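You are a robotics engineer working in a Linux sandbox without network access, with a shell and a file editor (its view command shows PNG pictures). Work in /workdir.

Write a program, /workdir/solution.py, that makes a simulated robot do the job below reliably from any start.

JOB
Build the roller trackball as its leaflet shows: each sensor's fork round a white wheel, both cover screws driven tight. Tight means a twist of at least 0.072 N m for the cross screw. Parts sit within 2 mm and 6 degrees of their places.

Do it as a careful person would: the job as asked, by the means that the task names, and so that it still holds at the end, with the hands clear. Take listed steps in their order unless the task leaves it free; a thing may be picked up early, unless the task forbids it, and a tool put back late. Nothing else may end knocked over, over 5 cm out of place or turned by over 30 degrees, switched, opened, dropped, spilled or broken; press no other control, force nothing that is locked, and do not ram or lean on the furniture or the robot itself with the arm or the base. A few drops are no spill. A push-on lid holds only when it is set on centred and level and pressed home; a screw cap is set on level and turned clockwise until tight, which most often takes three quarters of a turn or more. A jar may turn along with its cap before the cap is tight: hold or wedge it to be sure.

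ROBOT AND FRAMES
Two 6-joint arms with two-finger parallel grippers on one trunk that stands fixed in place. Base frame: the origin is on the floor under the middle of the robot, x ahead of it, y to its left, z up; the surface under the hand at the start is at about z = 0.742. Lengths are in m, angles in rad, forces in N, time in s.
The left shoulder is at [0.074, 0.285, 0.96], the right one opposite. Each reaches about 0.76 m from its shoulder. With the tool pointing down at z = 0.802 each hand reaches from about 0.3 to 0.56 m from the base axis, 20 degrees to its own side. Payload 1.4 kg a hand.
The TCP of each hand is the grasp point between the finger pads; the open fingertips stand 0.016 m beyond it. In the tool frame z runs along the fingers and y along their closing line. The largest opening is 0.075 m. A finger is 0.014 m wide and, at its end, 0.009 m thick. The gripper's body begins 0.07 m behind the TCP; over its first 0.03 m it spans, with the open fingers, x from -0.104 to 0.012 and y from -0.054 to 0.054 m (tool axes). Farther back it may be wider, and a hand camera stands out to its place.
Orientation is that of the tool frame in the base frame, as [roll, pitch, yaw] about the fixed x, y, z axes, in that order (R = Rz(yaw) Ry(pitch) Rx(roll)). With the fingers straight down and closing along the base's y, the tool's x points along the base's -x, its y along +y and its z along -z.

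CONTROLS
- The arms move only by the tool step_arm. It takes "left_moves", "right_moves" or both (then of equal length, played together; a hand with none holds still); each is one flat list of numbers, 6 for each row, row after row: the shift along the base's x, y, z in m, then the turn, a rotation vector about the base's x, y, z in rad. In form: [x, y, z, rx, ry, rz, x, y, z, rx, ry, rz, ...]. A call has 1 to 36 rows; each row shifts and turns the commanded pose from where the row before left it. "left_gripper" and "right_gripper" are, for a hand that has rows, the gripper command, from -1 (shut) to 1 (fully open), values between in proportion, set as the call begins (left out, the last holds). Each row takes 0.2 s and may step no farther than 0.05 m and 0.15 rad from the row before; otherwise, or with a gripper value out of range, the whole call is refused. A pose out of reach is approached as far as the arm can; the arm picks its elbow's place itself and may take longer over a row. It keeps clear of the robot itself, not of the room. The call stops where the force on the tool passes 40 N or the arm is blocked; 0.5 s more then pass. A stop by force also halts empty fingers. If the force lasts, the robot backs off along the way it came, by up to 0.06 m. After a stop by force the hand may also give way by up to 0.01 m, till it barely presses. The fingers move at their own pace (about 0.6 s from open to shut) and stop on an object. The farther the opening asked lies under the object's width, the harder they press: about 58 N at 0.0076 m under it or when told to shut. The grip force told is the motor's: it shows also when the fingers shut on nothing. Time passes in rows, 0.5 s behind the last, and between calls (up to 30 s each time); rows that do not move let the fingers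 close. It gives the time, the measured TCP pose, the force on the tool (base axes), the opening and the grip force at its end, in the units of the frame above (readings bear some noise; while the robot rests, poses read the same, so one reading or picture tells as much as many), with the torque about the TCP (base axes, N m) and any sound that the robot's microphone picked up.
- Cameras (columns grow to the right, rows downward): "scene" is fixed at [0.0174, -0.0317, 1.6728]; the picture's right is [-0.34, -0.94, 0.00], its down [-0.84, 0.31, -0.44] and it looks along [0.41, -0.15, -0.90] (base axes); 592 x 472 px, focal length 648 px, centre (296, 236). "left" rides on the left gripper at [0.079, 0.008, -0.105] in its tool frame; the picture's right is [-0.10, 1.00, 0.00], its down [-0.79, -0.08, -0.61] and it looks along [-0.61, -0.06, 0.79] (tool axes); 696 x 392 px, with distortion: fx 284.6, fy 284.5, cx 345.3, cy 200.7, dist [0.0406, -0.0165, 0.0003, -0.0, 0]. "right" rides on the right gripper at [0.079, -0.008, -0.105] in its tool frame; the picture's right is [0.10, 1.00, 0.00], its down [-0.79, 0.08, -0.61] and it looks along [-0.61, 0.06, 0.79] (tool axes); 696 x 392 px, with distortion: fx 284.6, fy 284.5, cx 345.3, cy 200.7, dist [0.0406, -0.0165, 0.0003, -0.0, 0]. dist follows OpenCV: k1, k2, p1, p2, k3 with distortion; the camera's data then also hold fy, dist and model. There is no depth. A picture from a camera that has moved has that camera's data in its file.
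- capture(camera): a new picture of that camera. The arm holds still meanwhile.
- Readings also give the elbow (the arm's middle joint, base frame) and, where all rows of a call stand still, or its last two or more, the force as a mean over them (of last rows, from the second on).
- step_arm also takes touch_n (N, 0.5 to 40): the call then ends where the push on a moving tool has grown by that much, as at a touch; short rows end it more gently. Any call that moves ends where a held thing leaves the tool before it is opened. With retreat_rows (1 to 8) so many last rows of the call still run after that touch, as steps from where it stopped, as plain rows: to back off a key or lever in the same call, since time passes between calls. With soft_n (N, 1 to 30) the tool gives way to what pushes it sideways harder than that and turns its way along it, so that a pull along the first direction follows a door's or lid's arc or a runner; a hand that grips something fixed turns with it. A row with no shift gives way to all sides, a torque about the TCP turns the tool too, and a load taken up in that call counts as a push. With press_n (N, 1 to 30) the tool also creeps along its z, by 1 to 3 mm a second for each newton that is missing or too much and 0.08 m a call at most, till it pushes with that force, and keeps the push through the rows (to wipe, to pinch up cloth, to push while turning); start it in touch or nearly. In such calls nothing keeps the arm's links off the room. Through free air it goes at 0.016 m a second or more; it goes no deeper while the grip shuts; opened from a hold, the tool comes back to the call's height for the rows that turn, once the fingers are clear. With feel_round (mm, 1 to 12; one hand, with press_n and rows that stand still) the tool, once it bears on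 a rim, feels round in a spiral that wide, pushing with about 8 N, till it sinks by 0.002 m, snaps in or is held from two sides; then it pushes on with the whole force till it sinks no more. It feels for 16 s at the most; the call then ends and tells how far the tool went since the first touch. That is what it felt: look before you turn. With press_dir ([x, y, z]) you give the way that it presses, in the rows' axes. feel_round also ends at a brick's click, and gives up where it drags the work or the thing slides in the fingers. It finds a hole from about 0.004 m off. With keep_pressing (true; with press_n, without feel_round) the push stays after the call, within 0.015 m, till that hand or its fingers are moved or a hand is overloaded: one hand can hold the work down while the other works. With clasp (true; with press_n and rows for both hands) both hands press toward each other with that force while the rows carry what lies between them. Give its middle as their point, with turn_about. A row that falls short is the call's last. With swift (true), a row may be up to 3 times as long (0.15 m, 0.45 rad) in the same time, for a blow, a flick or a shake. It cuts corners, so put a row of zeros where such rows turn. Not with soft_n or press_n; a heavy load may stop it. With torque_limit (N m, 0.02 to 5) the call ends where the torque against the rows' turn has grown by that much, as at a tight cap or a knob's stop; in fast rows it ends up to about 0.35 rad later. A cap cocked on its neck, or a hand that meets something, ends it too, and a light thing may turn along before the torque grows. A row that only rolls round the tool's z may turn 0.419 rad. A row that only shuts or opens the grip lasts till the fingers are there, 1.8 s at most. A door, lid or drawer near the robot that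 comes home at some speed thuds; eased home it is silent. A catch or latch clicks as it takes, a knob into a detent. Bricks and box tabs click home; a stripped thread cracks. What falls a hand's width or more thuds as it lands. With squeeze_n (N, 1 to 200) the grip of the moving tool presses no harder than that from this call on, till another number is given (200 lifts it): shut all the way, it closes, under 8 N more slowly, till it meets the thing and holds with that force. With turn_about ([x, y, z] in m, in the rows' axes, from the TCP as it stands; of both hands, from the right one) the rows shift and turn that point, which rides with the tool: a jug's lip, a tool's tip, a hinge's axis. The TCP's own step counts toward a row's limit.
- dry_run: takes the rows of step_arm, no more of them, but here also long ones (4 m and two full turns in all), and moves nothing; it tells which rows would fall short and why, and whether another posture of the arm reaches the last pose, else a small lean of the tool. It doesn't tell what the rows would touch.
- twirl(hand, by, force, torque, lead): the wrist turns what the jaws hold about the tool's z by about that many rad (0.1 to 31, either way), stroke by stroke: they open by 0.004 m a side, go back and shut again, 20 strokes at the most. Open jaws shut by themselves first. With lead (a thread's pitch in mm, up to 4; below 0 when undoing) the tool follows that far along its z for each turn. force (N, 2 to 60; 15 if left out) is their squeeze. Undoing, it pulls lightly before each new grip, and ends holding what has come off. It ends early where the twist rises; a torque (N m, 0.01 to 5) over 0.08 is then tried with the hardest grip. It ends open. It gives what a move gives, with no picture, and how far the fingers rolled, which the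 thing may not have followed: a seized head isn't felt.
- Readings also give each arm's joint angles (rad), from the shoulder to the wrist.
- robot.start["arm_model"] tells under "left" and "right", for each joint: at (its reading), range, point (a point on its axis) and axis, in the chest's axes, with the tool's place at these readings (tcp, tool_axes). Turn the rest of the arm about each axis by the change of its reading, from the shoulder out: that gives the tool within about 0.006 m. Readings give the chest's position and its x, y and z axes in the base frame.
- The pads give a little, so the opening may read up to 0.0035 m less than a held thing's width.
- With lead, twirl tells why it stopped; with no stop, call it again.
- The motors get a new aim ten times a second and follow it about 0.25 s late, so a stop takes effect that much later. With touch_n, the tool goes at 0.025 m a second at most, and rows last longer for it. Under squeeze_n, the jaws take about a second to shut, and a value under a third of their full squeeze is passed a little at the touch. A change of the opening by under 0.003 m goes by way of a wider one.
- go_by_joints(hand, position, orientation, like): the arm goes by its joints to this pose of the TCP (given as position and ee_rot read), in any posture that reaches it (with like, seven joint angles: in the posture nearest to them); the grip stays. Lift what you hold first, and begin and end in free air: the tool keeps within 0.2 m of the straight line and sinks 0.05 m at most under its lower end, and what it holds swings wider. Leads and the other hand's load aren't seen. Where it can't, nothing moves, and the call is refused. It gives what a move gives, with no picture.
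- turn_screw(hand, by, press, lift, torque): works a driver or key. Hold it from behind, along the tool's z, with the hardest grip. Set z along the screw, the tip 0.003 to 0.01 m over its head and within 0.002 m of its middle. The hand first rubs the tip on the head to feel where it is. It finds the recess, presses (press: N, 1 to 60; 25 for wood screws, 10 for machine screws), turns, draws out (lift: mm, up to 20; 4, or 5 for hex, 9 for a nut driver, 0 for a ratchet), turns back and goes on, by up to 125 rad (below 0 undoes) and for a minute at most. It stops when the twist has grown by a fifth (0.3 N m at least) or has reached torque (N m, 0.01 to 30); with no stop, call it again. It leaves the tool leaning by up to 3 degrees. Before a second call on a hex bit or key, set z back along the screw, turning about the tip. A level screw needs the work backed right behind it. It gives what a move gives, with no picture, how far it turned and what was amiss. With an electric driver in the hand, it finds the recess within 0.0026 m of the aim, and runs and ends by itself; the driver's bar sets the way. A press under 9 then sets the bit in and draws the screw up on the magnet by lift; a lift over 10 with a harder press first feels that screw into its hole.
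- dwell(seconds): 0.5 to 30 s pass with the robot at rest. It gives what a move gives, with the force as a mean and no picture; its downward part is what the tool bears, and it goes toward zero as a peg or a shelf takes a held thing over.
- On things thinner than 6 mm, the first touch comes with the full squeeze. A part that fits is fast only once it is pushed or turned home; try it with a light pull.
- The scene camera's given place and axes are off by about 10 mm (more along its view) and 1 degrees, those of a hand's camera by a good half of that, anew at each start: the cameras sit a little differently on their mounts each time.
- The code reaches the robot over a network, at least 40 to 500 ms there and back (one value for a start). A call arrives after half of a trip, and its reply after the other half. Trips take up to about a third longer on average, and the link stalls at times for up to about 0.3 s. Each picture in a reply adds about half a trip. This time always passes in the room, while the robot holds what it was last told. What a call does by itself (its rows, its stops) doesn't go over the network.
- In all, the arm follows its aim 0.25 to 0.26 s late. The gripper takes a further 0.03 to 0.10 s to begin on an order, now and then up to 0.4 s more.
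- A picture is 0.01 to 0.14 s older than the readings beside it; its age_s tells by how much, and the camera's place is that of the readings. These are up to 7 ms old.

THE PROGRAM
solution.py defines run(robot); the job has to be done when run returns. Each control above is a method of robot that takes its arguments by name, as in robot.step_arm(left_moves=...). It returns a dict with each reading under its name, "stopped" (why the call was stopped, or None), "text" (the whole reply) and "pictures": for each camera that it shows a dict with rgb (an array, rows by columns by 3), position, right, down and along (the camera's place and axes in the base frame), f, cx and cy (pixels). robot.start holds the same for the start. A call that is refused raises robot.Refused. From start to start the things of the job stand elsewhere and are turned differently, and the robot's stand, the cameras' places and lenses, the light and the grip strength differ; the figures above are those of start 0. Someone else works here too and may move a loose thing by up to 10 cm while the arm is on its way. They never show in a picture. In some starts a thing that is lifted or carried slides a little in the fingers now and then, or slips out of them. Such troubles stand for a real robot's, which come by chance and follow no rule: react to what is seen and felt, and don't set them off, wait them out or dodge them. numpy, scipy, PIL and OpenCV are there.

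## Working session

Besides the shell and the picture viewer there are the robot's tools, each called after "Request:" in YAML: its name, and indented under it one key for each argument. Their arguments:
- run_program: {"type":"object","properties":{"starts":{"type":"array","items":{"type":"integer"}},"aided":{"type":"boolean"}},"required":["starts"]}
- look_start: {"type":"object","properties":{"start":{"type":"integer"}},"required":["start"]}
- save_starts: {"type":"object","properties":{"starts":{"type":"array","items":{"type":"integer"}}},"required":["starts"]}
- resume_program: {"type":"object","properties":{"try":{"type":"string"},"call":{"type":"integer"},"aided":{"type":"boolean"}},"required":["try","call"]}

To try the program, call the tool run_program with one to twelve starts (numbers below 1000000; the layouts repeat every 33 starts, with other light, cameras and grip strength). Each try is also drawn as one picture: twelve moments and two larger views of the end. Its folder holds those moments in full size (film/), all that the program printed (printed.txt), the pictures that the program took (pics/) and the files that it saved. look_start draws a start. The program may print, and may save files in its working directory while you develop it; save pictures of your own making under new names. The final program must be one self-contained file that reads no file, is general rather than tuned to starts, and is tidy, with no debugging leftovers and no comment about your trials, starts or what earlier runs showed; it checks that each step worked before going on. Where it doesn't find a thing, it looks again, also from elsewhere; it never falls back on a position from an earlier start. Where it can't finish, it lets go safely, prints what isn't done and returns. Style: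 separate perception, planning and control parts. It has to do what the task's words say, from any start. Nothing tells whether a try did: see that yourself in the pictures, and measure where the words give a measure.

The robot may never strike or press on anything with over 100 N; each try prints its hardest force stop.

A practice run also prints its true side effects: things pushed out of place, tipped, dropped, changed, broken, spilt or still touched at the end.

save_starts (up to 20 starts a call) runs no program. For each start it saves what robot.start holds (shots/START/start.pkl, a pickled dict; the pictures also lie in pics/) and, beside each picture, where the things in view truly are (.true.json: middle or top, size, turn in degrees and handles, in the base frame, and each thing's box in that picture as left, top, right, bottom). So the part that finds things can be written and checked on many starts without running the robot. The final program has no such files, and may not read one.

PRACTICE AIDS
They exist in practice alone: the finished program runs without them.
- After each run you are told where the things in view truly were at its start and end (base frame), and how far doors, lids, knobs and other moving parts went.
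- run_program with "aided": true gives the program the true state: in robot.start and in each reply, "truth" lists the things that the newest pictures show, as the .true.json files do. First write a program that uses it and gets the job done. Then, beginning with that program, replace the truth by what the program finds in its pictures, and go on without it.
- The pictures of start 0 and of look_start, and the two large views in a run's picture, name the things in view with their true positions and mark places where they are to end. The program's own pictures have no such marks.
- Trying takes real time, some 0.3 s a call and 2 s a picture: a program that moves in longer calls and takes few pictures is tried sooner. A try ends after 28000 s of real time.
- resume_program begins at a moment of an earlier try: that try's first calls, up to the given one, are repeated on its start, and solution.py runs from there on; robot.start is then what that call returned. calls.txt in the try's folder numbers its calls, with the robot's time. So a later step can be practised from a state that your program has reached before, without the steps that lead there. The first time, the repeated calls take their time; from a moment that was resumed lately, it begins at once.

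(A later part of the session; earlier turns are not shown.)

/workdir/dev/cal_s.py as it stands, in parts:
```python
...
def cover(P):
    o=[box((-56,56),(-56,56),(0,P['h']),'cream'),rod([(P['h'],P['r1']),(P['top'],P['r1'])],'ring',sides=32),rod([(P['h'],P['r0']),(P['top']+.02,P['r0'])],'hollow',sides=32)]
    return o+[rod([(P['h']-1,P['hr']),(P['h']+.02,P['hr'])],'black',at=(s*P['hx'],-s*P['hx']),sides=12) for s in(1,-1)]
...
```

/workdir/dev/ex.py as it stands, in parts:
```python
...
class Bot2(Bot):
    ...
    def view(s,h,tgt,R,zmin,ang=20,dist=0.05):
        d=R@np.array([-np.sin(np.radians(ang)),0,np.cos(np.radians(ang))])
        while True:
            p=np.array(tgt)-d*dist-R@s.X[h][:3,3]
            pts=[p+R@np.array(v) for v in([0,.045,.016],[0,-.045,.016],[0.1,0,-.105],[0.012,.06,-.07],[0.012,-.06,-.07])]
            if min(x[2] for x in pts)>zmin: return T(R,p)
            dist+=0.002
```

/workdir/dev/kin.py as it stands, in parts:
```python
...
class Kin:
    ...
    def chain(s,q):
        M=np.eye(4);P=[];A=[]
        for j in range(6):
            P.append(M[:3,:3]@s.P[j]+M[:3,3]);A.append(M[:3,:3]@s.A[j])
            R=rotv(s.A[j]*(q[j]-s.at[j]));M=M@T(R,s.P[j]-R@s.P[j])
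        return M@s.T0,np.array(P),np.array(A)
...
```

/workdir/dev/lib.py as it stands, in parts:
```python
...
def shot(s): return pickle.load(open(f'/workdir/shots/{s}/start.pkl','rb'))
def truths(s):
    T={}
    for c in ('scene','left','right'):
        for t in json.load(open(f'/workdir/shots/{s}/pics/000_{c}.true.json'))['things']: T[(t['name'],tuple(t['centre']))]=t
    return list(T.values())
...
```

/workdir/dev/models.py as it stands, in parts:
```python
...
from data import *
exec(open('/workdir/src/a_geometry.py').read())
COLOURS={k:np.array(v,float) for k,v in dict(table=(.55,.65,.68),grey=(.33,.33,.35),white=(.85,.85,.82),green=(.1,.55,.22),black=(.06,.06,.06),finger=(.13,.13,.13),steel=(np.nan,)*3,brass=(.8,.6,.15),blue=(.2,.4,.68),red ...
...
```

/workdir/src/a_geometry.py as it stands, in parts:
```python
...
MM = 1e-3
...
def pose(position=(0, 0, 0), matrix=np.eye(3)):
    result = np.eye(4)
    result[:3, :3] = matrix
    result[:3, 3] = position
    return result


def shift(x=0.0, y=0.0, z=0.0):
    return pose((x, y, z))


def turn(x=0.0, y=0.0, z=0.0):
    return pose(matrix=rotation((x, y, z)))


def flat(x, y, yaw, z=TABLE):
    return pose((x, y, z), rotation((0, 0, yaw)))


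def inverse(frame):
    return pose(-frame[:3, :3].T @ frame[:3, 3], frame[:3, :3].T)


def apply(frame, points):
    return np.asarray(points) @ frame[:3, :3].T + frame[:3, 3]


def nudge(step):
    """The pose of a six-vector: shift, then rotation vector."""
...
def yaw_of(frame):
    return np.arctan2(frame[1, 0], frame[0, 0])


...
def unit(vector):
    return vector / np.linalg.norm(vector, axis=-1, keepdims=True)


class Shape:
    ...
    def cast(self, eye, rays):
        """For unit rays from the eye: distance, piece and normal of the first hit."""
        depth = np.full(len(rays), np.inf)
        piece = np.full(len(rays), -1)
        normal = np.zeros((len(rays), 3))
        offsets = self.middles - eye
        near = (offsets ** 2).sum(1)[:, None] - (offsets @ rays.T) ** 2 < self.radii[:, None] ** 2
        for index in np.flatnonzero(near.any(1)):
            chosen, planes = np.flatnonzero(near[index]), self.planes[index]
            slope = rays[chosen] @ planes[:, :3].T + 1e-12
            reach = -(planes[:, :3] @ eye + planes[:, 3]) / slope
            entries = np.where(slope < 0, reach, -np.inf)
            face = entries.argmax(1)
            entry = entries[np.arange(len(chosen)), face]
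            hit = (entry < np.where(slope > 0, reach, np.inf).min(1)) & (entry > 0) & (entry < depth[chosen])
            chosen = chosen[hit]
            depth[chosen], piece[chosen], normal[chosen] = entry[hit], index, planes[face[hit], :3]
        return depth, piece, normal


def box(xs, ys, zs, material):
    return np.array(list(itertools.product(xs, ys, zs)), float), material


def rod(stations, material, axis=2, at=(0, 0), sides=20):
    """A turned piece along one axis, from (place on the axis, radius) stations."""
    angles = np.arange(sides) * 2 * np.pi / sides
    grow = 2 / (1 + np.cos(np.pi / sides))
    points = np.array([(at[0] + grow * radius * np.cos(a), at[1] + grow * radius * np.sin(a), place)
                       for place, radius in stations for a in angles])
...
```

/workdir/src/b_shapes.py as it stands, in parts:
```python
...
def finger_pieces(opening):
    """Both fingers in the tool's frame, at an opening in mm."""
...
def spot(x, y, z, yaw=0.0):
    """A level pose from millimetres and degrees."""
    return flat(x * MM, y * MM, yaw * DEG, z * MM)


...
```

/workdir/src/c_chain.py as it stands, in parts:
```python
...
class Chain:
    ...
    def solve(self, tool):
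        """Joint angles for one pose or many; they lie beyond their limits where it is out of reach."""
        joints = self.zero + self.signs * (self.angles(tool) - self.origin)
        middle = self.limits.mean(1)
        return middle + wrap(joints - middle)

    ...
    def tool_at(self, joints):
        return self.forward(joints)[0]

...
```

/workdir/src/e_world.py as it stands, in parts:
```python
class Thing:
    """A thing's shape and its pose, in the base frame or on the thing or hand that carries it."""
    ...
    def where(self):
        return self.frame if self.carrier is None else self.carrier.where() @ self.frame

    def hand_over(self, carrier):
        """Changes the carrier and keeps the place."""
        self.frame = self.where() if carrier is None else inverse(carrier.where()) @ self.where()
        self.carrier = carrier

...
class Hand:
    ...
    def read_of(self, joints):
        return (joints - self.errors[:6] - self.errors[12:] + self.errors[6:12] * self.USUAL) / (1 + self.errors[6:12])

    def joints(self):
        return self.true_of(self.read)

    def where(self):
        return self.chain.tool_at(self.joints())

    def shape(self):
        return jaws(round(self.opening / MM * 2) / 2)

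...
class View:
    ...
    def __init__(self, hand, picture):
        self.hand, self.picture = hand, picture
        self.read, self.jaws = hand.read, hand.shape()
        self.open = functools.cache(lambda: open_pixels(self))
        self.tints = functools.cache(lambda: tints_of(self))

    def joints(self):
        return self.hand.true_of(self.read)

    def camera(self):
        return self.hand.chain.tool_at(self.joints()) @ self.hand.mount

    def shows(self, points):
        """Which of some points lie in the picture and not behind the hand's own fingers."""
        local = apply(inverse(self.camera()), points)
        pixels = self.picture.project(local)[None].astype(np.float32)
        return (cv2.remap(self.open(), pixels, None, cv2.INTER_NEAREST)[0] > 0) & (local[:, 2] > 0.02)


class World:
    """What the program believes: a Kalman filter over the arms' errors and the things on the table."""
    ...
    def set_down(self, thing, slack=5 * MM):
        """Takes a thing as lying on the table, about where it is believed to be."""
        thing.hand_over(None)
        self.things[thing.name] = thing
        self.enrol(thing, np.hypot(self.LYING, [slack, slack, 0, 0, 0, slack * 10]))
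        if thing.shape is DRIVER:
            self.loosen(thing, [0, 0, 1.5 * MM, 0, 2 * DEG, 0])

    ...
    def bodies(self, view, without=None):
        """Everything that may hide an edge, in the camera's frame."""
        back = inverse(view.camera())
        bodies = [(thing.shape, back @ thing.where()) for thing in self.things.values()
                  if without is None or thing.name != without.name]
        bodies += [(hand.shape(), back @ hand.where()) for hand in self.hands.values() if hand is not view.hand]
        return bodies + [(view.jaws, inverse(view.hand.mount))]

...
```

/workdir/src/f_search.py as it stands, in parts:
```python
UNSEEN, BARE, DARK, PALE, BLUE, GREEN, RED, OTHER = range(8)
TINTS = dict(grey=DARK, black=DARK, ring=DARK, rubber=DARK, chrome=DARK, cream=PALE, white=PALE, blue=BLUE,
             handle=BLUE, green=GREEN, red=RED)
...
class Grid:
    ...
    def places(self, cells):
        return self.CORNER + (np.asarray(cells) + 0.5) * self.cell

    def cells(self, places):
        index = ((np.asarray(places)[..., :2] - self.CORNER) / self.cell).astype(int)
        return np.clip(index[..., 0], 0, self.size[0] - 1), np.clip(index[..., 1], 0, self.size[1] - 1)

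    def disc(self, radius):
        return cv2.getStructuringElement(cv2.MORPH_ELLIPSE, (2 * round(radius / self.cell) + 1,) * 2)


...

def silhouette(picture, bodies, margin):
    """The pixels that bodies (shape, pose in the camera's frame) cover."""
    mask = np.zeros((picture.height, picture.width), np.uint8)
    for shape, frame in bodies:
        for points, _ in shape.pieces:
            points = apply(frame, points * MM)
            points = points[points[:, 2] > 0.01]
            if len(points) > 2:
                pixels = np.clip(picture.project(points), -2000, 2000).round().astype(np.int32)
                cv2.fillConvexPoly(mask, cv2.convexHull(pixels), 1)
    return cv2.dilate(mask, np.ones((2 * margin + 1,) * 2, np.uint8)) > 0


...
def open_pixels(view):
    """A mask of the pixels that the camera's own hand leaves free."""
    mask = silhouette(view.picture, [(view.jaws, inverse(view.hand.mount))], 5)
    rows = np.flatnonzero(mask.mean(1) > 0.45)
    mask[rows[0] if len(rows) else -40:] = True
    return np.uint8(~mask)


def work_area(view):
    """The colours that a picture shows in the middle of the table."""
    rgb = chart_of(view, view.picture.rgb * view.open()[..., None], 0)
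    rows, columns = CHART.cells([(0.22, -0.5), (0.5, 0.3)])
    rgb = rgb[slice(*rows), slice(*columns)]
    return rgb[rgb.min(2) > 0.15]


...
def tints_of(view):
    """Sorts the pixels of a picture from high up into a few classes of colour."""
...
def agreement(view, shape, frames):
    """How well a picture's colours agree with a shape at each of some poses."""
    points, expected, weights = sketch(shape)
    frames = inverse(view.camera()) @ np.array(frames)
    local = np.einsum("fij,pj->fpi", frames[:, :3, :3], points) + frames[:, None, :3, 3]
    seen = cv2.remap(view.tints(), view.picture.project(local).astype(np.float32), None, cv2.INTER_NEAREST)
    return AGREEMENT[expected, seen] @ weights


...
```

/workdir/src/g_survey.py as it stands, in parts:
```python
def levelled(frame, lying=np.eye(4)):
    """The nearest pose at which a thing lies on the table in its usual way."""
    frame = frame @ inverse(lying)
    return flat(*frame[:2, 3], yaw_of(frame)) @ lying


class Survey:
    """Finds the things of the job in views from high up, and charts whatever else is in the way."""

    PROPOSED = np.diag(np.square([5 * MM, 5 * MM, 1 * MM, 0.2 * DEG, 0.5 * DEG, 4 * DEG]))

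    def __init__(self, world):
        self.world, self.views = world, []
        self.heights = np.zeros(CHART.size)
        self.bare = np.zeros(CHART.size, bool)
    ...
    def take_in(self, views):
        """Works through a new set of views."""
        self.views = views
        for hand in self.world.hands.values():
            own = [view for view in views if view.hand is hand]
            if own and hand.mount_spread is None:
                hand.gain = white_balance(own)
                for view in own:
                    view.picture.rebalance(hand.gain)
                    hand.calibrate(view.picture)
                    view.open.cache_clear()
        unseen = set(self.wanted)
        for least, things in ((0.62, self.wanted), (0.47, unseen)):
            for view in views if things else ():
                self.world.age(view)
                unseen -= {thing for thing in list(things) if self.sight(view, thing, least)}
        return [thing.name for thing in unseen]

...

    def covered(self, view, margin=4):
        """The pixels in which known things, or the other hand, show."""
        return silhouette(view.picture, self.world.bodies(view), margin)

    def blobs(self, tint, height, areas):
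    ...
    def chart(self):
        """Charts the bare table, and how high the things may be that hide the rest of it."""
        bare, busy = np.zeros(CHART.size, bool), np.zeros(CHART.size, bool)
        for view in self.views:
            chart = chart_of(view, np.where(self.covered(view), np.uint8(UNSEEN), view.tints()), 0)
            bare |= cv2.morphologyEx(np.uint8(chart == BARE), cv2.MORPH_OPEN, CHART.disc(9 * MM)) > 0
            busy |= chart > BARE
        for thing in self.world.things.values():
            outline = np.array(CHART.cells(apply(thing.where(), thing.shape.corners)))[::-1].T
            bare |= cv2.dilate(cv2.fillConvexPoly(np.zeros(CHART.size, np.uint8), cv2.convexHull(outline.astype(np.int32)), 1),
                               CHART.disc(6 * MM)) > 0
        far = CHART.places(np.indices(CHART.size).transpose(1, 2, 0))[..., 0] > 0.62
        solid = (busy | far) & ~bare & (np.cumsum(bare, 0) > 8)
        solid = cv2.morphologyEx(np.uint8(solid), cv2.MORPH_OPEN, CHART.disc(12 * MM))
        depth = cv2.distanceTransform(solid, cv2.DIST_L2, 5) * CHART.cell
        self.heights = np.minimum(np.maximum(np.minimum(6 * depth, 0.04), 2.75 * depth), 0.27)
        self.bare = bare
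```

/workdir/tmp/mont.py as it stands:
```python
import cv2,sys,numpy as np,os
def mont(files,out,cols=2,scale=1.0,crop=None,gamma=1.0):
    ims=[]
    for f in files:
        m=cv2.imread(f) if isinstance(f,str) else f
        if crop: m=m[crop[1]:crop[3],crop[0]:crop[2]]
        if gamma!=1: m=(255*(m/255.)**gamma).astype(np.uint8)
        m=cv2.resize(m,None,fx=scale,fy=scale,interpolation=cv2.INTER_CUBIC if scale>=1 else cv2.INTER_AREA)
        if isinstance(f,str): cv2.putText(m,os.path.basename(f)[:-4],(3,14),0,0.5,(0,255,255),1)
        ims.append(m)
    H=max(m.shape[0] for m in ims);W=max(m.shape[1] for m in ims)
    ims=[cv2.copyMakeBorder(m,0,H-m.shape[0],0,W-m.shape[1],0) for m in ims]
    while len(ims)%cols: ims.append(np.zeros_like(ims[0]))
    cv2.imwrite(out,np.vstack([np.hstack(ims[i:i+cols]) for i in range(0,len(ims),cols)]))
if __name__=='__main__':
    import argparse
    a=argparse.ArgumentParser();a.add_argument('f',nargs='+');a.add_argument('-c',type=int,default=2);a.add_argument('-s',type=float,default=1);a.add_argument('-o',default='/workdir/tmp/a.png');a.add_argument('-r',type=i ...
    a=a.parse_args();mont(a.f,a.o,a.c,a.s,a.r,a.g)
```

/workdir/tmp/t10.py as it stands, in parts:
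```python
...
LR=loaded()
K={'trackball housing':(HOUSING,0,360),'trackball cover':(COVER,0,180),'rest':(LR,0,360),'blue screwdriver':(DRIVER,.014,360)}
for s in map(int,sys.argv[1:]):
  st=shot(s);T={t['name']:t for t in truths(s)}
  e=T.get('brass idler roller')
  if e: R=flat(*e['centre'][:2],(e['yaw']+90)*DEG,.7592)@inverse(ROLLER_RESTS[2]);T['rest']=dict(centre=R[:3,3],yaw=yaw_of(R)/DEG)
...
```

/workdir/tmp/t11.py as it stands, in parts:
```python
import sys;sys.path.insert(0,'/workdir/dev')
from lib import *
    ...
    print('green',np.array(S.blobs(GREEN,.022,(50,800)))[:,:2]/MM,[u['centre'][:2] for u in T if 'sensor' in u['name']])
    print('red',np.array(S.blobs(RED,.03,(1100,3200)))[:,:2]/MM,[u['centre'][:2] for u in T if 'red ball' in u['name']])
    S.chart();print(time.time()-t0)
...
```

View /workdir/tmp/a.png

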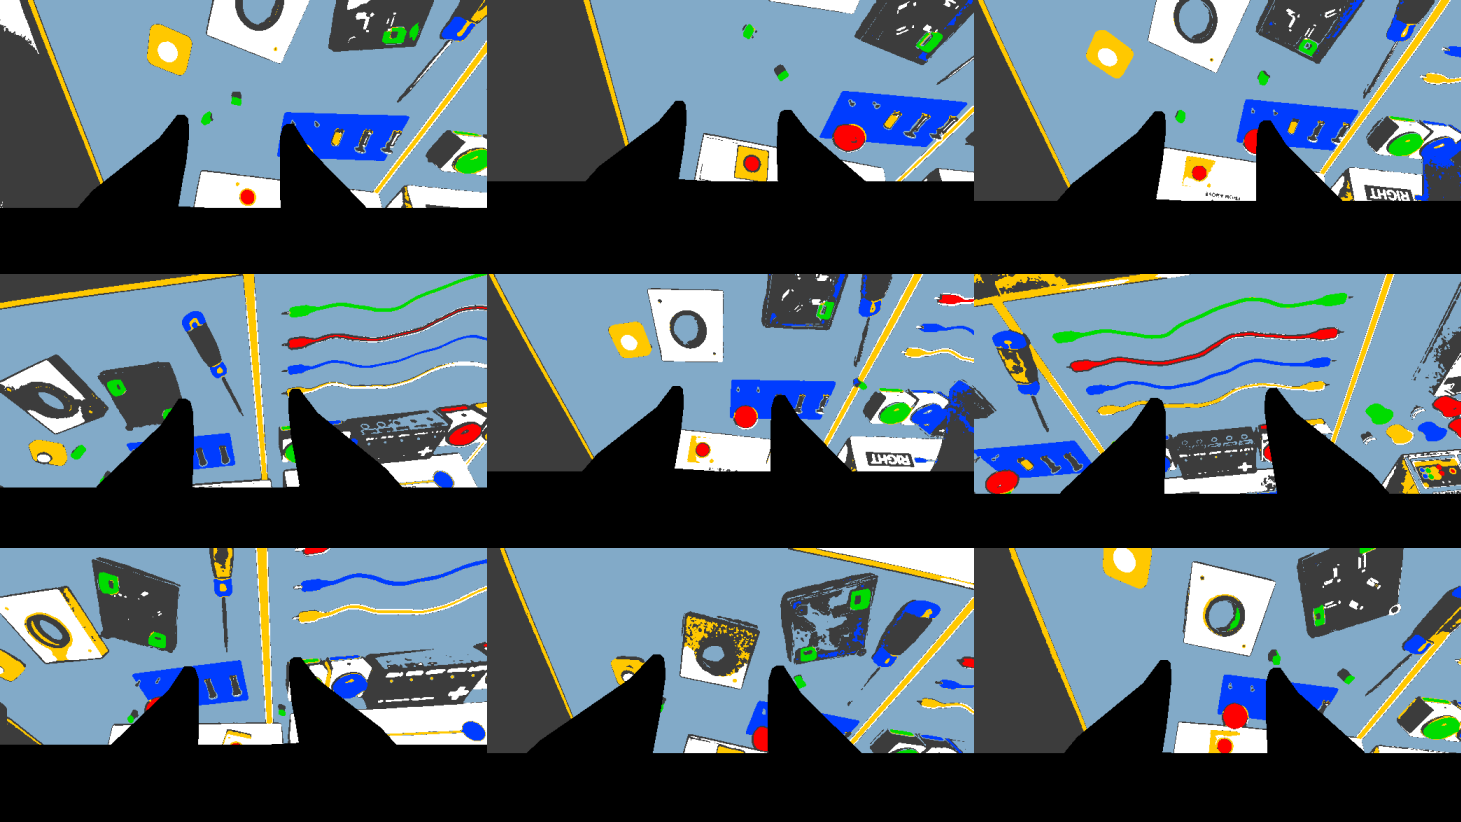

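```bash
cd /workdir; python - <<'E'
p='src/f_search.py';s=open(p).read()
s=s.replace('''def silhouette(picture, bodies, margin):
    """The pixels that bodies (shape, pose in the camera's frame) cover."""''','''def silhouette(picture, bodies, margin, tint=None):
    """The pixels that bodies (shape, pose in the camera's frame) cover, or only their pieces of one tint."""''')
s=s.replace("for points, _ in shape.pieces:\n            points = apply(frame, points * MM)","for points, material in shape.pieces:\n            points = apply(frame, points * MM)").replace("if len(points) > 2:","if len(points) > 2 and tint in (None, TINTS.get(material)):")
s=s.replace("view.open()","view.open").replace("view.tints()","view.tints")
open(p,'w').write(s)
p='src/e_world.py';s=open(p).read()
s=s.replace('''        self.open = functools.cache(lambda: open_pixels(self))
        self.tints = functools.cache(lambda: tints_of(self))
''','''
    @functools.cached_property
    def open(self):
        return open_pixels(self)

    @functools.cached_property
    def tints(self):
        return tints_of(self)
''').replace("self.open(), pixels","self.open, pixels")
open(p,'w').write(s)
p='src/g_survey.py';s=open(p).read()
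s=s.replace("view.open.cache_clear()","del view.open").replace("view.tints()","view.tints")
s=s.replace('''    def covered(self, view, margin=4):
        """The pixels in which known things, or the other hand, show."""
        return silhouette(view.picture, self.world.bodies(view), margin)
''','''    def unexplained(self, view, tint=None):
        """A picture's classes of colour, without the pixels in which known things (or their pieces of a tint) show."""
        return np.where(silhouette(view.picture, self.world.bodies(view), 4, tint), np.uint8(UNSEEN), view.tints)
''').replace("np.where(self.covered(view, 1), np.uint8(UNSEEN), view.tints)","self.unexplained(view, tint)").replace("np.where(self.covered(view), np.uint8(UNSEEN), view.tints)","self.unexplained(view)")
open(p,'w').write(s)
p='src/a_geometry.py';s=open(p).read()
s=s.replace('''        return depth, piece, normal

''','''        return depth, piece, normal

    def gap(self, points, cap):
        """About how far points are from the shape, up to a cap; negative inside it."""
        gaps = np.full(len(points), cap)
        near = np.flatnonzero(((points > self.corners.min(0) - cap) & (points < self.corners.max(0) + cap)).all(1))
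        for planes, middle, radius in zip(self.planes, self.middles, self.radii) if len(near) else ():
            chosen = near[((points[near] - middle) ** 2).sum(1) < (radius + cap) ** 2]
            gaps[chosen] = np.minimum(gaps[chosen], (points[chosen] @ planes[:, :3].T + planes[:, 3]).max(1))
        return gaps

''',1)
s=s.replace('''def apply(frame, points):
    return np.asarray(points) @ frame[:3, :3].T + frame[:3, 3]
''','''def apply(frame, points):
    """Points carried by a pose, or by each of many poses."""
    offset = frame[:3, 3] if frame.ndim == 2 else frame[..., None, :3, 3]
    return np.asarray(points) @ np.swapaxes(frame[..., :3, :3], -1, -2) + offset
''')
open(p,'w').write(s)
p='src/f_search.py';s=open(p).read()
s=s.replace('''    frames = inverse(view.camera()) @ np.array(frames)
    local = np.einsum("fij,pj->fpi", frames[:, :3, :3], points) + frames[:, None, :3, 3]
''','''    local = apply(inverse(view.camera()) @ np.array(frames), points)
''')
open(p,'w').write(s)
E
OMP_NUM_THREADS=1 python tmp/t11.py 0 11 16 | grep -v -E "^(housing|cover|rest|driver)" | tr -d '\n' | sed 's/  */ /g'; grep -rhoE "[^.]*(short|out of reach|stopped)[^.]*\." runs/0{04,05,06,09,10,11}*/printed.txt runs/0*/calls.txt | sort | uniq -c | sort -rn | head -8 | cut -c1-400
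```

```text
0 missing [] 18.578176259994507green [[ 435.58 -348.12] [ 396.3 -298.78] [ 265.71 -73.7 ] [ 472.58 166.94]] [[0.405, -0.294], [0.455, -0.341]]red [[ 489.76 -168.22] [ 456.14 467.14]] [[0.501, -0.164]]20.1804249286651611 missing [] 27.04830574989319green [[324.34 -67.53] [345.1 -23.17] [306.36 220.08] [599.03 227.63] [517.42 211.61]] [[0.341, -0.016], [0.318, -0.071]]red [[ 551.08 -136.29]] [[0.542, -0.137]]27.80263471603393616 missing [] 17.520461559295654green [[ 404.7 162.22] [ 188.77 -128.28] [ 480.83 265.06] [ 459.6 276.25] [ 410.27 216.59] [ 461.52 226.05]] [[0.412, 0.154], [0.188, -0.134]]red [[497.5 -66.64] [884.24 57.64]] [[0.497, -0.074]]18.31078863143921      1 {'stopped': None, 'text': "right hand would fall short: row 19, 20, 21, 22, 23, 24, 25, 26, 27, 28, 29, 30, 31, 32, 33, 34 (row 19: the arm would meet the robot's body; short by 0.
      1 0 rad; no clear posture reaches the last pose from here)", 'right hand would fall short': "row 19, 20, 21, 22, 23, 24, 25, 26, 27, 28, 29, 30, 31, 32, 33, 34 (row 19: the arm would meet the robot's body; short by 0.
```

View /workdir/tmp/a.png

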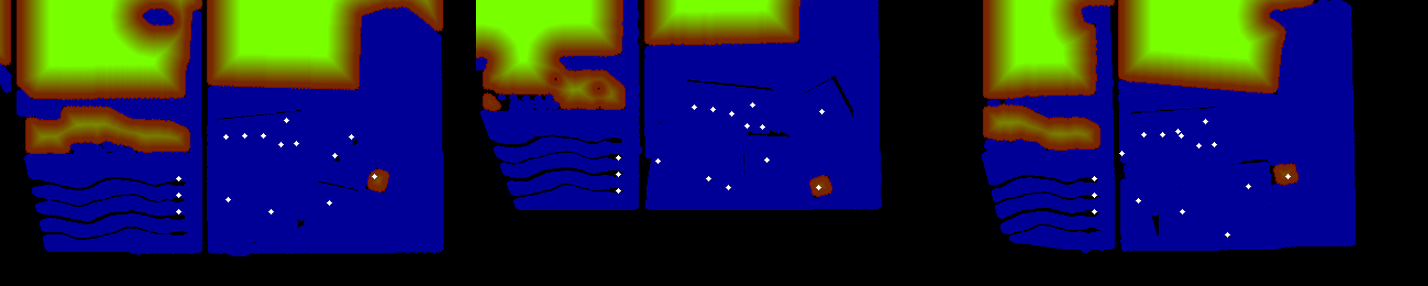

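```bash
cd /workdir
head -c 900 runs/014_start9/calls.txt; echo; python - <<'E'
import pickle,glob
for f in sorted(glob.glob('/workdir/runs/0*/log.pkl')):
    try: L=pickle.load(open(f,'rb'))
    except Exception as e: continue
    seen=set()
    for l in L:
        r=l.get('r') or l.get('reply') or l if isinstance(l,dict) else {}
        if isinstance(r,dict):
            for k in r:
                if ('reach' in k or k=='stopped' and r[k]) and k not in seen: seen.add(k);print(f[14:26],k,str(r[k])[:260])
E
```

```text
1 4.3 s step_arm
2 6.9 s step_arm
3 9.8 s step_arm
4 10.1 s capture
5 12.6 s step_arm
6 12.9 s capture
7 15.4 s step_arm
8 15.6 s capture
9 18.1 s step_arm
10 18.4 s capture
11 20.9 s step_arm
12 21.2 s capture
13 23.7 s step_arm
14 23.9 s capture
15 26.4 s step_arm
16 26.7 s capture
17 29.2 s step_arm
18 29.4 s capture
19 31.9 s step_arm
20 32.2 s capture
21 34.7 s step_arm
22 35.0 s capture
23 37.5 s step_arm
24 37.7 s capture
25 40.2 s step_arm
26 40.5 s capture
27 43.0 s step_arm
28 43.2 s capture
29 45.8 s step_arm
30 46.0 s capture
31 48.5 s step_arm
32 48.8 s capture
33 51.3 s step_arm
34 51.5 s capture
35 54.0 s step_arm
36 54.3 s capture
37 56.8 s step_arm
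38 57.1 s capture
39 59.6 s step_arm
40 59.8 s capture
41 62.3 s step_arm
42 62.6 s capture
43 65.1 s step_arm
44 65.3 s capture
45 67.8 s step_arm
46 68.1 s capture
47 70.6 s step_arm
48 70.8 s capture
49 76.0 s step_arm
50 7
007_start0/l right hand out of reach, approached as far as the arm can row 11 (row 11: the arm would meet the robot's body; short by 0.012 m and 0.017 rad)
010_start3/l stopped stopped in row 8 (right hand): the force on the tool changed by as much as was asked; the commanded pose now lies on the row's line, as far along as the tool got
012_start15/ stopped stopped in row 4 (right hand): the arm was blocked (forearm on something outside); the commanded pose is now the measured one
```

```bash
cd /workdir; python - <<'E'
p='src/g_survey.py';s=open(p).read()
a=s.index("        far = CHART.places");b=s.index("        self.bare = bare")
s=s[:a]+'''        far = CHART.places(np.indices(CHART.size).transpose(1, 2, 0))[..., 0] > 0.62
        bare &= ~far | large_patches(bare, 0.01)
        solid = np.uint8((busy | far) & ~bare & (np.cumsum(bare, 0) > 8))
        solid = cv2.morphologyEx(solid, cv2.MORPH_OPEN, CHART.disc(12 * MM))
        depth = cv2.distanceTransform(solid, cv2.DIST_L2, 5) * CHART.cell
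        signs = large_patches(solid & far, 0.02)
        for row in range(len(signs) - 2, 0, -1):
            signs[row] |= signs[row + 1] & (solid[row] > 0)
        depth = np.maximum(depth, np.cumsum(signs, 0) * CHART.cell)
        self.heights = np.minimum(np.maximum(np.minimum(6 * depth, 0.04), 2.75 * depth), 0.27)
'''+s[b:]
s=s.replace('''class Survey:''','''def large_patches(mask, area):
    _, labels, stats, _ = cv2.connectedComponentsWithStats(np.uint8(mask))
    return (labels > 0) & (stats[labels, cv2.CC_STAT_AREA] * CHART.cell ** 2 > area)


class Survey:''')
open(p,'w').write(s)
E
cat > src/h_plan.py <<'E'
# ======================================================================================
# Planning
# ======================================================================================

class Trouble(Exception):
    """A step cannot go on as planned."""


def tool_down(x, y, z, yaw=0.0, pitch=0.0):
    """A tool's pose with the fingers down; a pitch (degrees) swings them away from the camera's side."""
    return flat(x, y, yaw * DEG, z) @ turn(y=np.pi - pitch * DEG)


def skin(pieces, spacing):
    """Points on the faces of convex pieces, about a spacing (mm) apart."""
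    clouds = []
    for points, _ in pieces:
        for a, b, c in points[ConvexHull(points).simplices]:
            count = int(max(np.linalg.norm([a - b, b - c, c - a], axis=1)) / spacing * 1.5) + 1
            u, v = np.array([(i, j) for i in range(count + 1) for j in range(count + 1 - i)]).T / count
            clouds.append(a + np.outer(u, b - a) + np.outer(v, c - a))
    cloud = np.vstack([points for points, _ in pieces] + clouds)
    return cloud[np.unique(np.floor(cloud / spacing), axis=0, return_index=True)[1]] * MM


@functools.lru_cache(maxsize=None)
def hand_skin(name, opening):
    """Points on a hand, its camera and its wrist, in the tool's frame, at an opening in mm."""
    pads = [box((-7, 6), (way * opening / 2, way * (opening / 2 + 6)), (-9, 15), "finger") for way in (1, -1)]
    fingers = finger_pieces(opening)
    camera = rod([(35 * np.sin(a) - 105, 35 * np.cos(a)) for a in np.linspace(-1.4, 1.4, 5)], "finger",
                 at=(79, 8 if name == "left" else -8), sides=8)
    body = [box((-104, 12), (-54, 54), (-100, -62), "finger"), box((-100, 45), (-60, 60), (-135, -100), "finger"),
            rod([(-200, 45), (-135, 45)], "finger", at=(-44, 0), sides=8), camera]
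    return np.vstack([skin(pads + fingers[::2], 4), skin(fingers[1::2], 10), skin(body, 22)])


class Grip:
    """A way to hold a thing: the tool's pose in its frame, and its width between the pads."""

    def __init__(self, frame, width, margin, cost=0.0):
        self.frame, self.width, self.opening, self.cost = frame, width * MM, min(width + margin, 75) * MM, cost


def pinch(point, depth, yaw, pitch, tilt=0.0):
    """The tool's pose that pinches a point (mm), with the fingertips reaching a depth below it."""
    along = 15 - (depth - 5 * abs(np.sin(pitch * DEG))) / np.cos(pitch * DEG)
    return spot(*point, yaw) @ turn(x=tilt * DEG) @ turn(y=np.pi - pitch * DEG) @ spot(1, 0, -along)


def grips_of(shape):
    """The grips from above on each kind of part."""
    pitches, round_about = (-10, 0, 10, 20, 30, 40), range(0, 360, 15)
    if shape in (ENCODER, IDLER):
        return [Grip(pinch((0, 0, 0), 4.5, yaw, pitch, tilt), 11.6, 7, abs(tilt) / 40)
                for yaw in (0, 180) for pitch in pitches for tilt in (-24, -12, 0, 12, 24)]
    if shape is SENSOR:
        return [Grip(pinch((0, 0, 27.9 - reach / 2), reach / 2, yaw, pitch), 9.6 if yaw % 180 == 0 else 16, 7, (11 - reach) / 5)
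                for yaw in range(0, 360, 90) for pitch in pitches for reach in (7.5, 11)]
    if shape is BALL:
        return [Grip(pinch((0, 0, 0), 8, yaw, pitch), 50.4, 12) for yaw in round_about for pitch in pitches]
    if shape is COVER:
        return [Grip(pinch((0, 0, 28.2), 3.6, yaw, pitch), 57.8, 10, 1 - np.cos(4 * yaw * DEG))
                for yaw in round_about for pitch in pitches[:-1]]
    if shape is SCREW:
        return [Grip(pinch((0, 0, -2), 4, yaw, pitch), 9, 8) for yaw in round_about for pitch in pitches]
    return [Grip(pinch((*hole, 34), 5.5, yaw, pitch), 14, 10, 1 - abs(np.cos((yaw - 45) * DEG)))
            for hole in SCREW_HOLES for yaw in round_about for pitch in pitches[:-1]]


def symmetries_of(shape):
    """The turns of a part that make no difference to how it sits."""
    spins = [turn(x=tilt * DEG) for tilt in (-24, -12, 0, 12, 24)]
    if shape in (ENCODER, IDLER):
        return spins + [turn(z=np.pi) @ spin for spin in spins if shape is IDLER]
    return [turn(z=yaw * DEG) for yaw in range(0, 360, {BALL: 15, SCREW: 15, COVER: 180}.get(shape, 360))]


class Planner:
    """Judges poses by reach and clearance, and chooses grips and ways."""

    ROOM = 14 * MM
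    HOVER = 35 * MM

    def __init__(self, world, survey):
        self.world, self.survey = world, survey

    def clearance(self, points, skipped=()):
        """For each set of points, the least distance from the table and from the things on it."""
        cloud = points.reshape(-1, 3)
        heights = self.survey.heights[CHART.cells(cloud)]
        gaps = np.minimum((cloud[:, 2] - TABLE - heights) * np.where(heights > 0.04, 0.35, 1), self.ROOM)
        low = np.flatnonzero(cloud[:, 2] < TABLE + 0.09)
        for thing in self.world.things.values():
            if not isinstance(thing.root(), Hand) and thing not in skipped and thing.carrier not in skipped:
                gaps[low] = np.minimum(gaps[low], thing.shape.gap(apply(inverse(thing.where()), cloud[low]), self.ROOM))
        return gaps.reshape(points.shape[:-1]).min(-1)

    def reach_cost(self, hand, joints):
        """Grows toward the joints' limits and toward the robot's own stand; infinite beyond them."""
        read = hand.read_of(joints)
        leeway = hand.chain.leeway(read)
        points = apply(hand.chain.tool_at(read), hand_skin(hand.name, 75)[::3])
        stand = np.maximum(points[..., 0] - 0.17, points[..., 2] - 0.862).min(-1)
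        cost = (np.maximum(0.3 - leeway, 0) / 0.15) ** 2 + (np.maximum(0.025 - stand, 0) / 0.012) ** 2
        return np.where((leeway > 0.06) & (stand > 0.008), cost, np.inf)

    def ease(self, hand, tools, lifts):
        """The cost of reaching each of some tool poses, and the poses lifted above them."""
        costs = [self.reach_cost(hand, hand.chain.solve(shift(z=lift) @ tools)) for lift in lifts]
        return np.max(costs, 0) + (1 + tools[..., 2, 2]) * 8

    def room_cost(self, hand, tool, grip, thing):
        """The cost of the narrow places round a hand that takes or leaves a thing."""
        cloud = np.vstack([hand_skin(hand.name, round(width / MM)) for width in (grip.width, grip.opening)])
        room = self.clearance(apply(np.array([tool, shift(z=12 * MM) @ tool]), cloud), (thing,)).min()
        return (max(7 * MM - room, 0) / (3.5 * MM)) ** 2 if room > 0.3 * MM else np.inf

    def transfer(self, thing, seats, lift, hands=HANDS, grips=None):
        """The best (cost, hand, grip, seat) for taking a thing from where it is to one of some seats."""
        grips, seats = grips or grips_of(thing.shape), np.array(seats)
        frames, options = np.array([grip.frame for grip in grips]), []
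        for hand in (self.world.hands[name] for name in hands):
            held = thing.carrier is hand
            taking = np.zeros(len(grips)) if held else self.ease(hand, thing.where() @ frames, (0, self.HOVER))
            for index in np.flatnonzero(np.isfinite(taking)):
                costs = taking[index] + grips[index].cost + self.ease(hand, seats @ frames[index], (0, lift))
                options += [(cost, hand, index, seat) for seat, cost in enumerate(costs) if np.isfinite(cost)]
        taken = functools.cache(lambda hand, index: 0 if thing.carrier is hand else
                                self.room_cost(hand, thing.where() @ frames[index], grips[index], thing))
        best = (np.inf, None, None, None)
        for cost, hand, index, seat in sorted(options, key=lambda option: option[0]):
            if cost < best[0] - 0.2 and cost + taken(hand, index) < best[0] - 0.2:
                cost += taken(hand, index) + self.room_cost(hand, seats[seat] @ frames[index], grips[index], thing)
                best = min(best, (cost, hand, grips[index], seat), key=lambda option: option[0])
        return best

    def lifted(self, hand, joints, height):
        """Joint angles that raise the tool, drawing it in toward the shoulder where the reach needs it."""
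        tool = hand.chain.tool_at(joints)
        inward = unit((hand.chain.base - tool[:3, 3]) * [1, 1, 0])
        tries = hand.chain.solve(np.array([pose(height * (UP + share * inward)) @ tool for share in (0, 0.4, 0.8, 1.4)]))
        return tries[(self.reach_cost(hand, tries) + [0, 0.5, 1, 1.5]).argmin()]

    def way(self, hand, goal):
        """Joint angles to pass through, from where a hand is to a goal, clear of everything."""
        start, opening = hand.joints(), round(hand.opening / MM)
        cloud = [hand_skin(hand.name, opening)[::2]]
        cloud += [apply(thing.frame, thing.shape.points[::1 + len(thing.shape.points) // 150])
                  for thing in self.world.things.values() if thing.carrier is hand]
        home = hand.chain.solve(pose(hand.chain.base) @ turn(z=(start[0] + goal[0]) / 2) @ tool_down(0.29, 0, 0.93))
        home[5] = (start[5] + goal[5]) / 2
        best, least = None, np.inf
        for height, detour in itertools.chain(itertools.product((0, 0.03, 0.06, 0.1), [[]]), [(0.04, [home])]):
            stations = [start, self.lifted(hand, start, height), *detour, self.lifted(hand, goal, height), goal] \
                if height else [start, goal]
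            path = np.vstack([np.linspace(a, b, 3 + int(np.abs(b - a).max() / 0.06)) for a, b in zip(stations, stations[1:])])
            room = self.clearance(apply(hand.chain.tool_at(path), np.vstack(cloud)))
            allowed = min(room[0], room[-1], self.ROOM)
            cost = 20 * height + len(detour) + np.maximum(allowed - room, 0).max() / (2 * MM) \
                + 100 * np.isinf(self.reach_cost(hand, path[2:-1])).any() + 100 * (room.min() < min(allowed, 2 * MM) - MM)
            if cost < least:
                best, least = stations[1:], cost
            if least <= 20 * (height + 0.03):
                break
        if least > 100:
            raise Trouble(f"no clear way for the {hand.name} hand")
        return best


E
python - <<'E'
p='/workdir/src/e_world.py';s=open(p).read()
s=s.replace('''    def hand_over(self, carrier):''','''    def root(self):
        """The thing on the table, or the hand, that bears this one."""
        return self.carrier.root() if isinstance(self.carrier, Thing) else self.carrier or self

    def hand_over(self, carrier):''')
open(p,'w').write(s)
E
cat > dev/layout.py <<'E'
from lib import *
def layout(s):
    """world + planner from the truth of a start"""
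    st=shot(s);W=World(st);T=truths(s);S=Survey(W);N={t['name']:t for t in T}
    def put(n,sh,F): t=Thing(n,sh,F);W.set_down(t);return t
    def fl(t): return flat(*t['centre'][:2],t['yaw']*DEG)
    put('housing',HOUSING,fl(N['trackball housing']));put('cover',COVER,fl(N['trackball cover']))
    if 'blue screwdriver' in N: put('driver',DRIVER,fl(N['blue screwdriver'])@LYING_DRIVER)
    e=N.get('brass idler roller')
    R=levelled(flat(*e['centre'][:2],(e['yaw']+90)*DEG)@inverse(ROLLER_RESTS[2]))
    if np.sin(yaw_of(R))>0: R=levelled(flat(*e['centre'][:2],(e['yaw']-90)*DEG)@inverse(ROLLER_RESTS[2]))
    rest=put('rest',REST,R)
    for n,sh,f in zip(('encoder 1','encoder 2','idler','screw 1','screw 2'),(ENCODER,ENCODER,IDLER,SCREW,SCREW),ROLLER_RESTS+SCREW_RESTS): W.things[n]=Thing(n,sh,f,rest)
    put('ball',BALL,shift(*N['red ball']['centre']))
    for i,t in enumerate([t for t in T if 'sensor' in t['name']][:2]): put(f'sensor {i+1}',SENSOR,fl(t))
    P=CHART.places(np.indices(CHART.size).transpose(1,2,0));L=apply(inverse(R),np.dstack([P,P[...,:1]*0+TABLE]))
    S.heights=np.clip(2.75*(L[...,1]-.052-.035),0,.27)*(P[...,1]>R[1,3]-.3)
    S.heights=np.maximum(S.heights,.06*((P[...,1]>.23)&(P[...,0]>.42)))
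    for t in T:
        if 'tray' in t['name']: S.heights=np.maximum(S.heights,.04*(np.linalg.norm(P-t['centre'][:2],axis=2)<.035))
    S.bare=(S.heights==0)&(P[...,0]>W.things['housing'].frame[0,3]-.09)&(P[...,1]<.12)&(P[...,1]>-.5)
    return W,S,Planner(W,S)
E
cat > tmp/t12.py <<'E'
import sys;sys.path.insert(0,'/workdir/dev')
from layout import *
import time
for s in map(int,sys.argv[1:]):
    try: W,S,P=layout(s)
    except Exception as e: print(s,'no truth',repr(e));continue
    H=W.things['housing'];out=f'{s:2d} ({H.frame[0,3]:.2f},{H.frame[1,3]:.2f},{yaw_of(H.frame)/DEG:4.0f})';t0=time.time()
    for n,seat,lift in zip(('encoder 1','encoder 2','idler','sensor 1','sensor 2','ball','cover','screw 1','screw 2'),ENCODER_SEATS+[IDLER_SEAT]+SENSOR_SEATS+[BALL_SEAT,COVER_SEAT]+[spot(*h,55) for h in SCREW_HOLES],(.03,.03,.03,.035,.035,.04,.055,.03,.03)):
        if n not in W.things: out+=' |   ---    ';continue
        t=W.things[n];sy=[seat@y for y in symmetries_of(t.shape)];c,h,g,k=P.transfer(t,[H.frame@y for y in sy],lift)
        out+=f' | {h.name[0]} {c:4.1f} {np.arccos(-(H.frame@sy[k]@g.frame)[2,2])/DEG:2.0f}°' if h else ' |   NONE   '
        t.carrier,t.frame=H,seat
    r=[np.linalg.norm(apply(H.frame,np.r_[h,0]*MM)[:2]-[.06,-.3]) for h in SCREW_HOLES]
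    print(out,f'r {max(r):.2f} {time.time()-t0:.0f}s',flush=True)
E
(OMP_NUM_THREADS=1 python tmp/t12.py $(seq 0 16) > tmp/c.txt 2>&1 & OMP_NUM_THREADS=1 python tmp/t12.py $(seq 17 32) > tmp/d.txt 2>&1; wait); cat tmp/c.txt tmp/d.txt
```

```text
 0 (0.25,-0.12,-170) | l  7.6 30° | r  2.2 10° | r  5.4 12° | r  4.7 10° | r  4.3 10° | r  0.5 10° | r  0.2  0° | r  1.0 10° | r  1.0 10° r 0.28 6s
 1 (0.24,-0.14, -12) | r  7.9 10° | l  7.7 31° | r  5.8 16° | r  1.8  0° |   NONE    | r  0.7 10° | r  1.9 10° | r  1.0 10° | r  1.0 10° r 0.26 5s
 2 (0.39,-0.07,-168) |   NONE    | r  3.4 20° | r  3.4 20° | r  2.7 10° | r  1.8  0° | r  1.3 20° | r  0.2  0° | r  1.0 10° | r  1.0 10° r 0.42 6s
 3 (0.23,-0.02, 165) | r 11.1 38° | r  2.6 10° | l  7.8 32° |   NONE    | l  3.1 10° | r  0.5 10° | r  0.2  0° | r  1.1 10° | l  1.0 10° r 0.36 5s
 4 (0.38,-0.09,   4) | l  2.2 10° | l  2.2 10° | r  3.4 20° | r  4.6 10° | r  1.8  0° | r  1.3 20° | r  0.2  0° | r  1.0 10° | r  1.0 10° r 0.40 5s
 5 (0.32,-0.07,  17) | l  3.0 10° | l  3.4 20° | r  3.4 20° | r  3.5 10° | r  4.3 10° | r  0.6 10° | r  0.2  0° | r  1.0 10° | r  1.0 10° r 0.37 5s
 6 (0.34,-0.01, -96) | l  2.2 10° |   NONE    | r  3.4 20° |   NONE    | r  4.3 10° | r  0.4 10° | r  0.2  0° | l  1.0 10° | r  1.0 10° r 0.46 5s
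 7 (0.30,-0.01,-177) | l  7.6 24° | r  5.3 20° | l  3.5 20° | r  6.7 10° | r  1.8  0° | r  2.5 30° | r  0.2  0° | r  1.0 10° | r  1.0 10° r 0.38 3s
 8 (0.38,-0.11,  80) | r  3.4 20° | r  2.3 10° | r  2.2 10° | r  1.8  0° | r  1.8  0° | r  0.4  0° | r  0.2  0° | r  1.0 10° | r  1.0 10° r 0.42 7s
 9 (0.36,-0.13,-180) |   NONE    | r  2.2 10° | r  2.2 10° | r  1.8  0° |   NONE    | r  0.4  0° | r  0.2  0° | r  1.0 10° | r  1.0 10° r 0.37 7s
10 (0.30,-0.10,  95) | r  2.2 10° | r  5.0 12° | r  2.2 10° | r  4.5 10° | r  2.3 10° | r  0.4  0° | r  0.2  0° | r  1.0 10° | r  1.0 10° r 0.37 8s
11 (0.53,-0.33, 118) |   NONE    | r  3.4 20° | r  2.2 10° | r  1.8  0° | r  3.3 30° | r  0.5 10° | r  0.3  0° | r  1.0 10° | r  1.0 10° r 0.48 10s
12 (0.27,-0.11, -91) | l  2.2 10° |   NONE    | r  4.2 23° | r  1.8  0° | r  3.6  0° | r  0.4 10° | r  1.9 10° | r  1.0 10° | r  1.0 10° r 0.34 7s
13 (0.30,-0.07,-154) | l  2.2 10° | r  3.6 20° | l  2.2 10° | r  1.8  0° | r  1.8  0° | r  0.4  0° | r  0.2  0° | l  1.0 10° | r  1.0 10° r 0.36 6s
14 (0.37,-0.09,  97) | r  3.9 20° | r  3.4 20° | r  3.4 20° | r  1.8  0° |   NONE    | r  1.3 20° | r  0.2  0° | r  1.0 10° | r  1.0 10° r 0.43 10s
15 (0.39,-0.01, -91) | l  2.5 10° |   NONE    | r  3.4 20° |   NONE    |   NONE    | r  0.7 10° | r  0.2  0° | r  1.0 10° | r  1.0 10° r 0.49 5s
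16 (0.25,-0.01,   2) |   NONE    | l  4.0 16° | r  3.4 16° | l  1.8  0° |   NONE    | r  0.5 10° | r  0.2  0° | l  1.0 10° | r  1.0 10° r 0.36 5s
17 (0.36,-0.06, -83) | l  4.1 20° |   NONE    | r  3.4 20° | r  1.8  0° | r  1.8  0° | r  2.4 20° | r  0.2  0° | r  1.0 10° | r  1.0 10° r 0.44 5s
18 (0.31,-0.02,-112) | l  2.2 10° | r  7.4 23° | l  3.4 20° | r  3.3  0° | r  1.8  0° | r  3.1 30° | r  0.2  0° | r  1.0 10° | r  1.0 10° r 0.43 4s
19 (0.31,-0.02,  -1) | l  3.7 10° | l  2.2 10° | l  3.4 20° |   NONE    |   NONE    | r  0.4 10° | r  0.2  0° | r  1.0 10° | r  1.0 10° r 0.38 5s
20 (0.32,-0.10,  94) | r  3.4 20° | r  2.8 10° | r  2.2 10° | r  2.8 10° | r  2.0 10° | r  0.4  0° | r  0.2  0° | r  1.0 10° | r  1.0 10° r 0.38 6s
21 (0.30,-0.03, 156) | r  5.4 23° | r  3.4 20° | l  2.5 10° |   NONE    | r  3.3 10° | r  0.4  0° | r  0.2  0° | l  1.0 10° | r  1.0 10° r 0.40 7s
22 (0.28,-0.02,   0) | l  5.8 10° | l  2.3 10° | r  2.2 10° | r  2.2 10° |   NONE    | r  0.4 10° | r  1.9 10° | l  1.0 10° | l  1.0 10° r 0.37 8s
23 (0.32,-0.02, -43) | l  2.2 10° | l  3.4 20° | r  4.4 10° | l  1.8  0° | r  2.6  0° | r  0.6 10° | r  0.2  0° | r  1.0 10° | r  1.0 10° r 0.42 5s
24 (0.23,-0.10,  22) |   NONE    |   NONE    | r  3.0 16° |   NONE    |   NONE    | r  0.8 10° | r  0.2  0° | l  1.0 10° |   NONE    r 0.28 5s
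25 (0.34,-0.08, -66) | l  3.4 20° | l  4.5 20° | r  4.6 20° | r  4.3 10° | r  1.8  0° | r  2.6 20° | r  0.2  0° | r  1.0 10° | r  1.0 10° r 0.41 5s
26 (0.26,-0.01,  98) | r  3.8 23° |   NONE    | r  3.6 23° | r  3.7 10° | r  1.9  0° | r  0.4  0° | r  0.2  0° | r  1.0 10° | r  1.0 10° r 0.41 5s
27 (0.31,-0.02, 118) | r  3.9 20° | r  3.4 10° | r  3.4 16° | r  2.8 10° | l  2.1  0° | r  0.4 10° | r  0.2  0° | r  1.0 10° | r  1.0 10° r 0.42 6s
28 (0.31,-0.02, -92) | l  2.2 10° |   NONE    | l  2.2 10° | r  2.0  0° | l  5.9 40° | r  0.4 10° | r  0.2  0° | l  1.0 10° | l  1.0 10° r 0.43 9s
29 (0.34,-0.01,  82) | r  8.8 30° | l  2.2 10° | l  2.4 10° | r  1.8  0° | r  1.8  0° | r  2.5 30° | r  0.2  0° | l  1.0 10° | r  1.0 10° r 0.46 5s
30 (0.30,-0.06, -14) | l  3.3 10° | l  2.2 10° | l  2.2 10° | r  1.8  0° |   NONE    | r  1.9 20° | r  0.2  0° | l  1.0 10° | r  1.0 10° r 0.36 6s
31 (0.33,-0.03,  12) | l  3.5 10° | l  3.4 20° | r  3.4 20° | r  1.8  0° |   NONE    | r  0.5 10° | r  0.2  0° | r  1.0 10° | r  1.0 10° r 0.40 6s
32 (0.34,-0.03, -84) | l  2.2 10° | l  9.1 24° | l  3.4 20° | r  1.8  0° | r  2.7 10° | r  1.7 10° | r  0.2  0° | r  1.0 10° | r  1.0 10° r 0.44 5s
```

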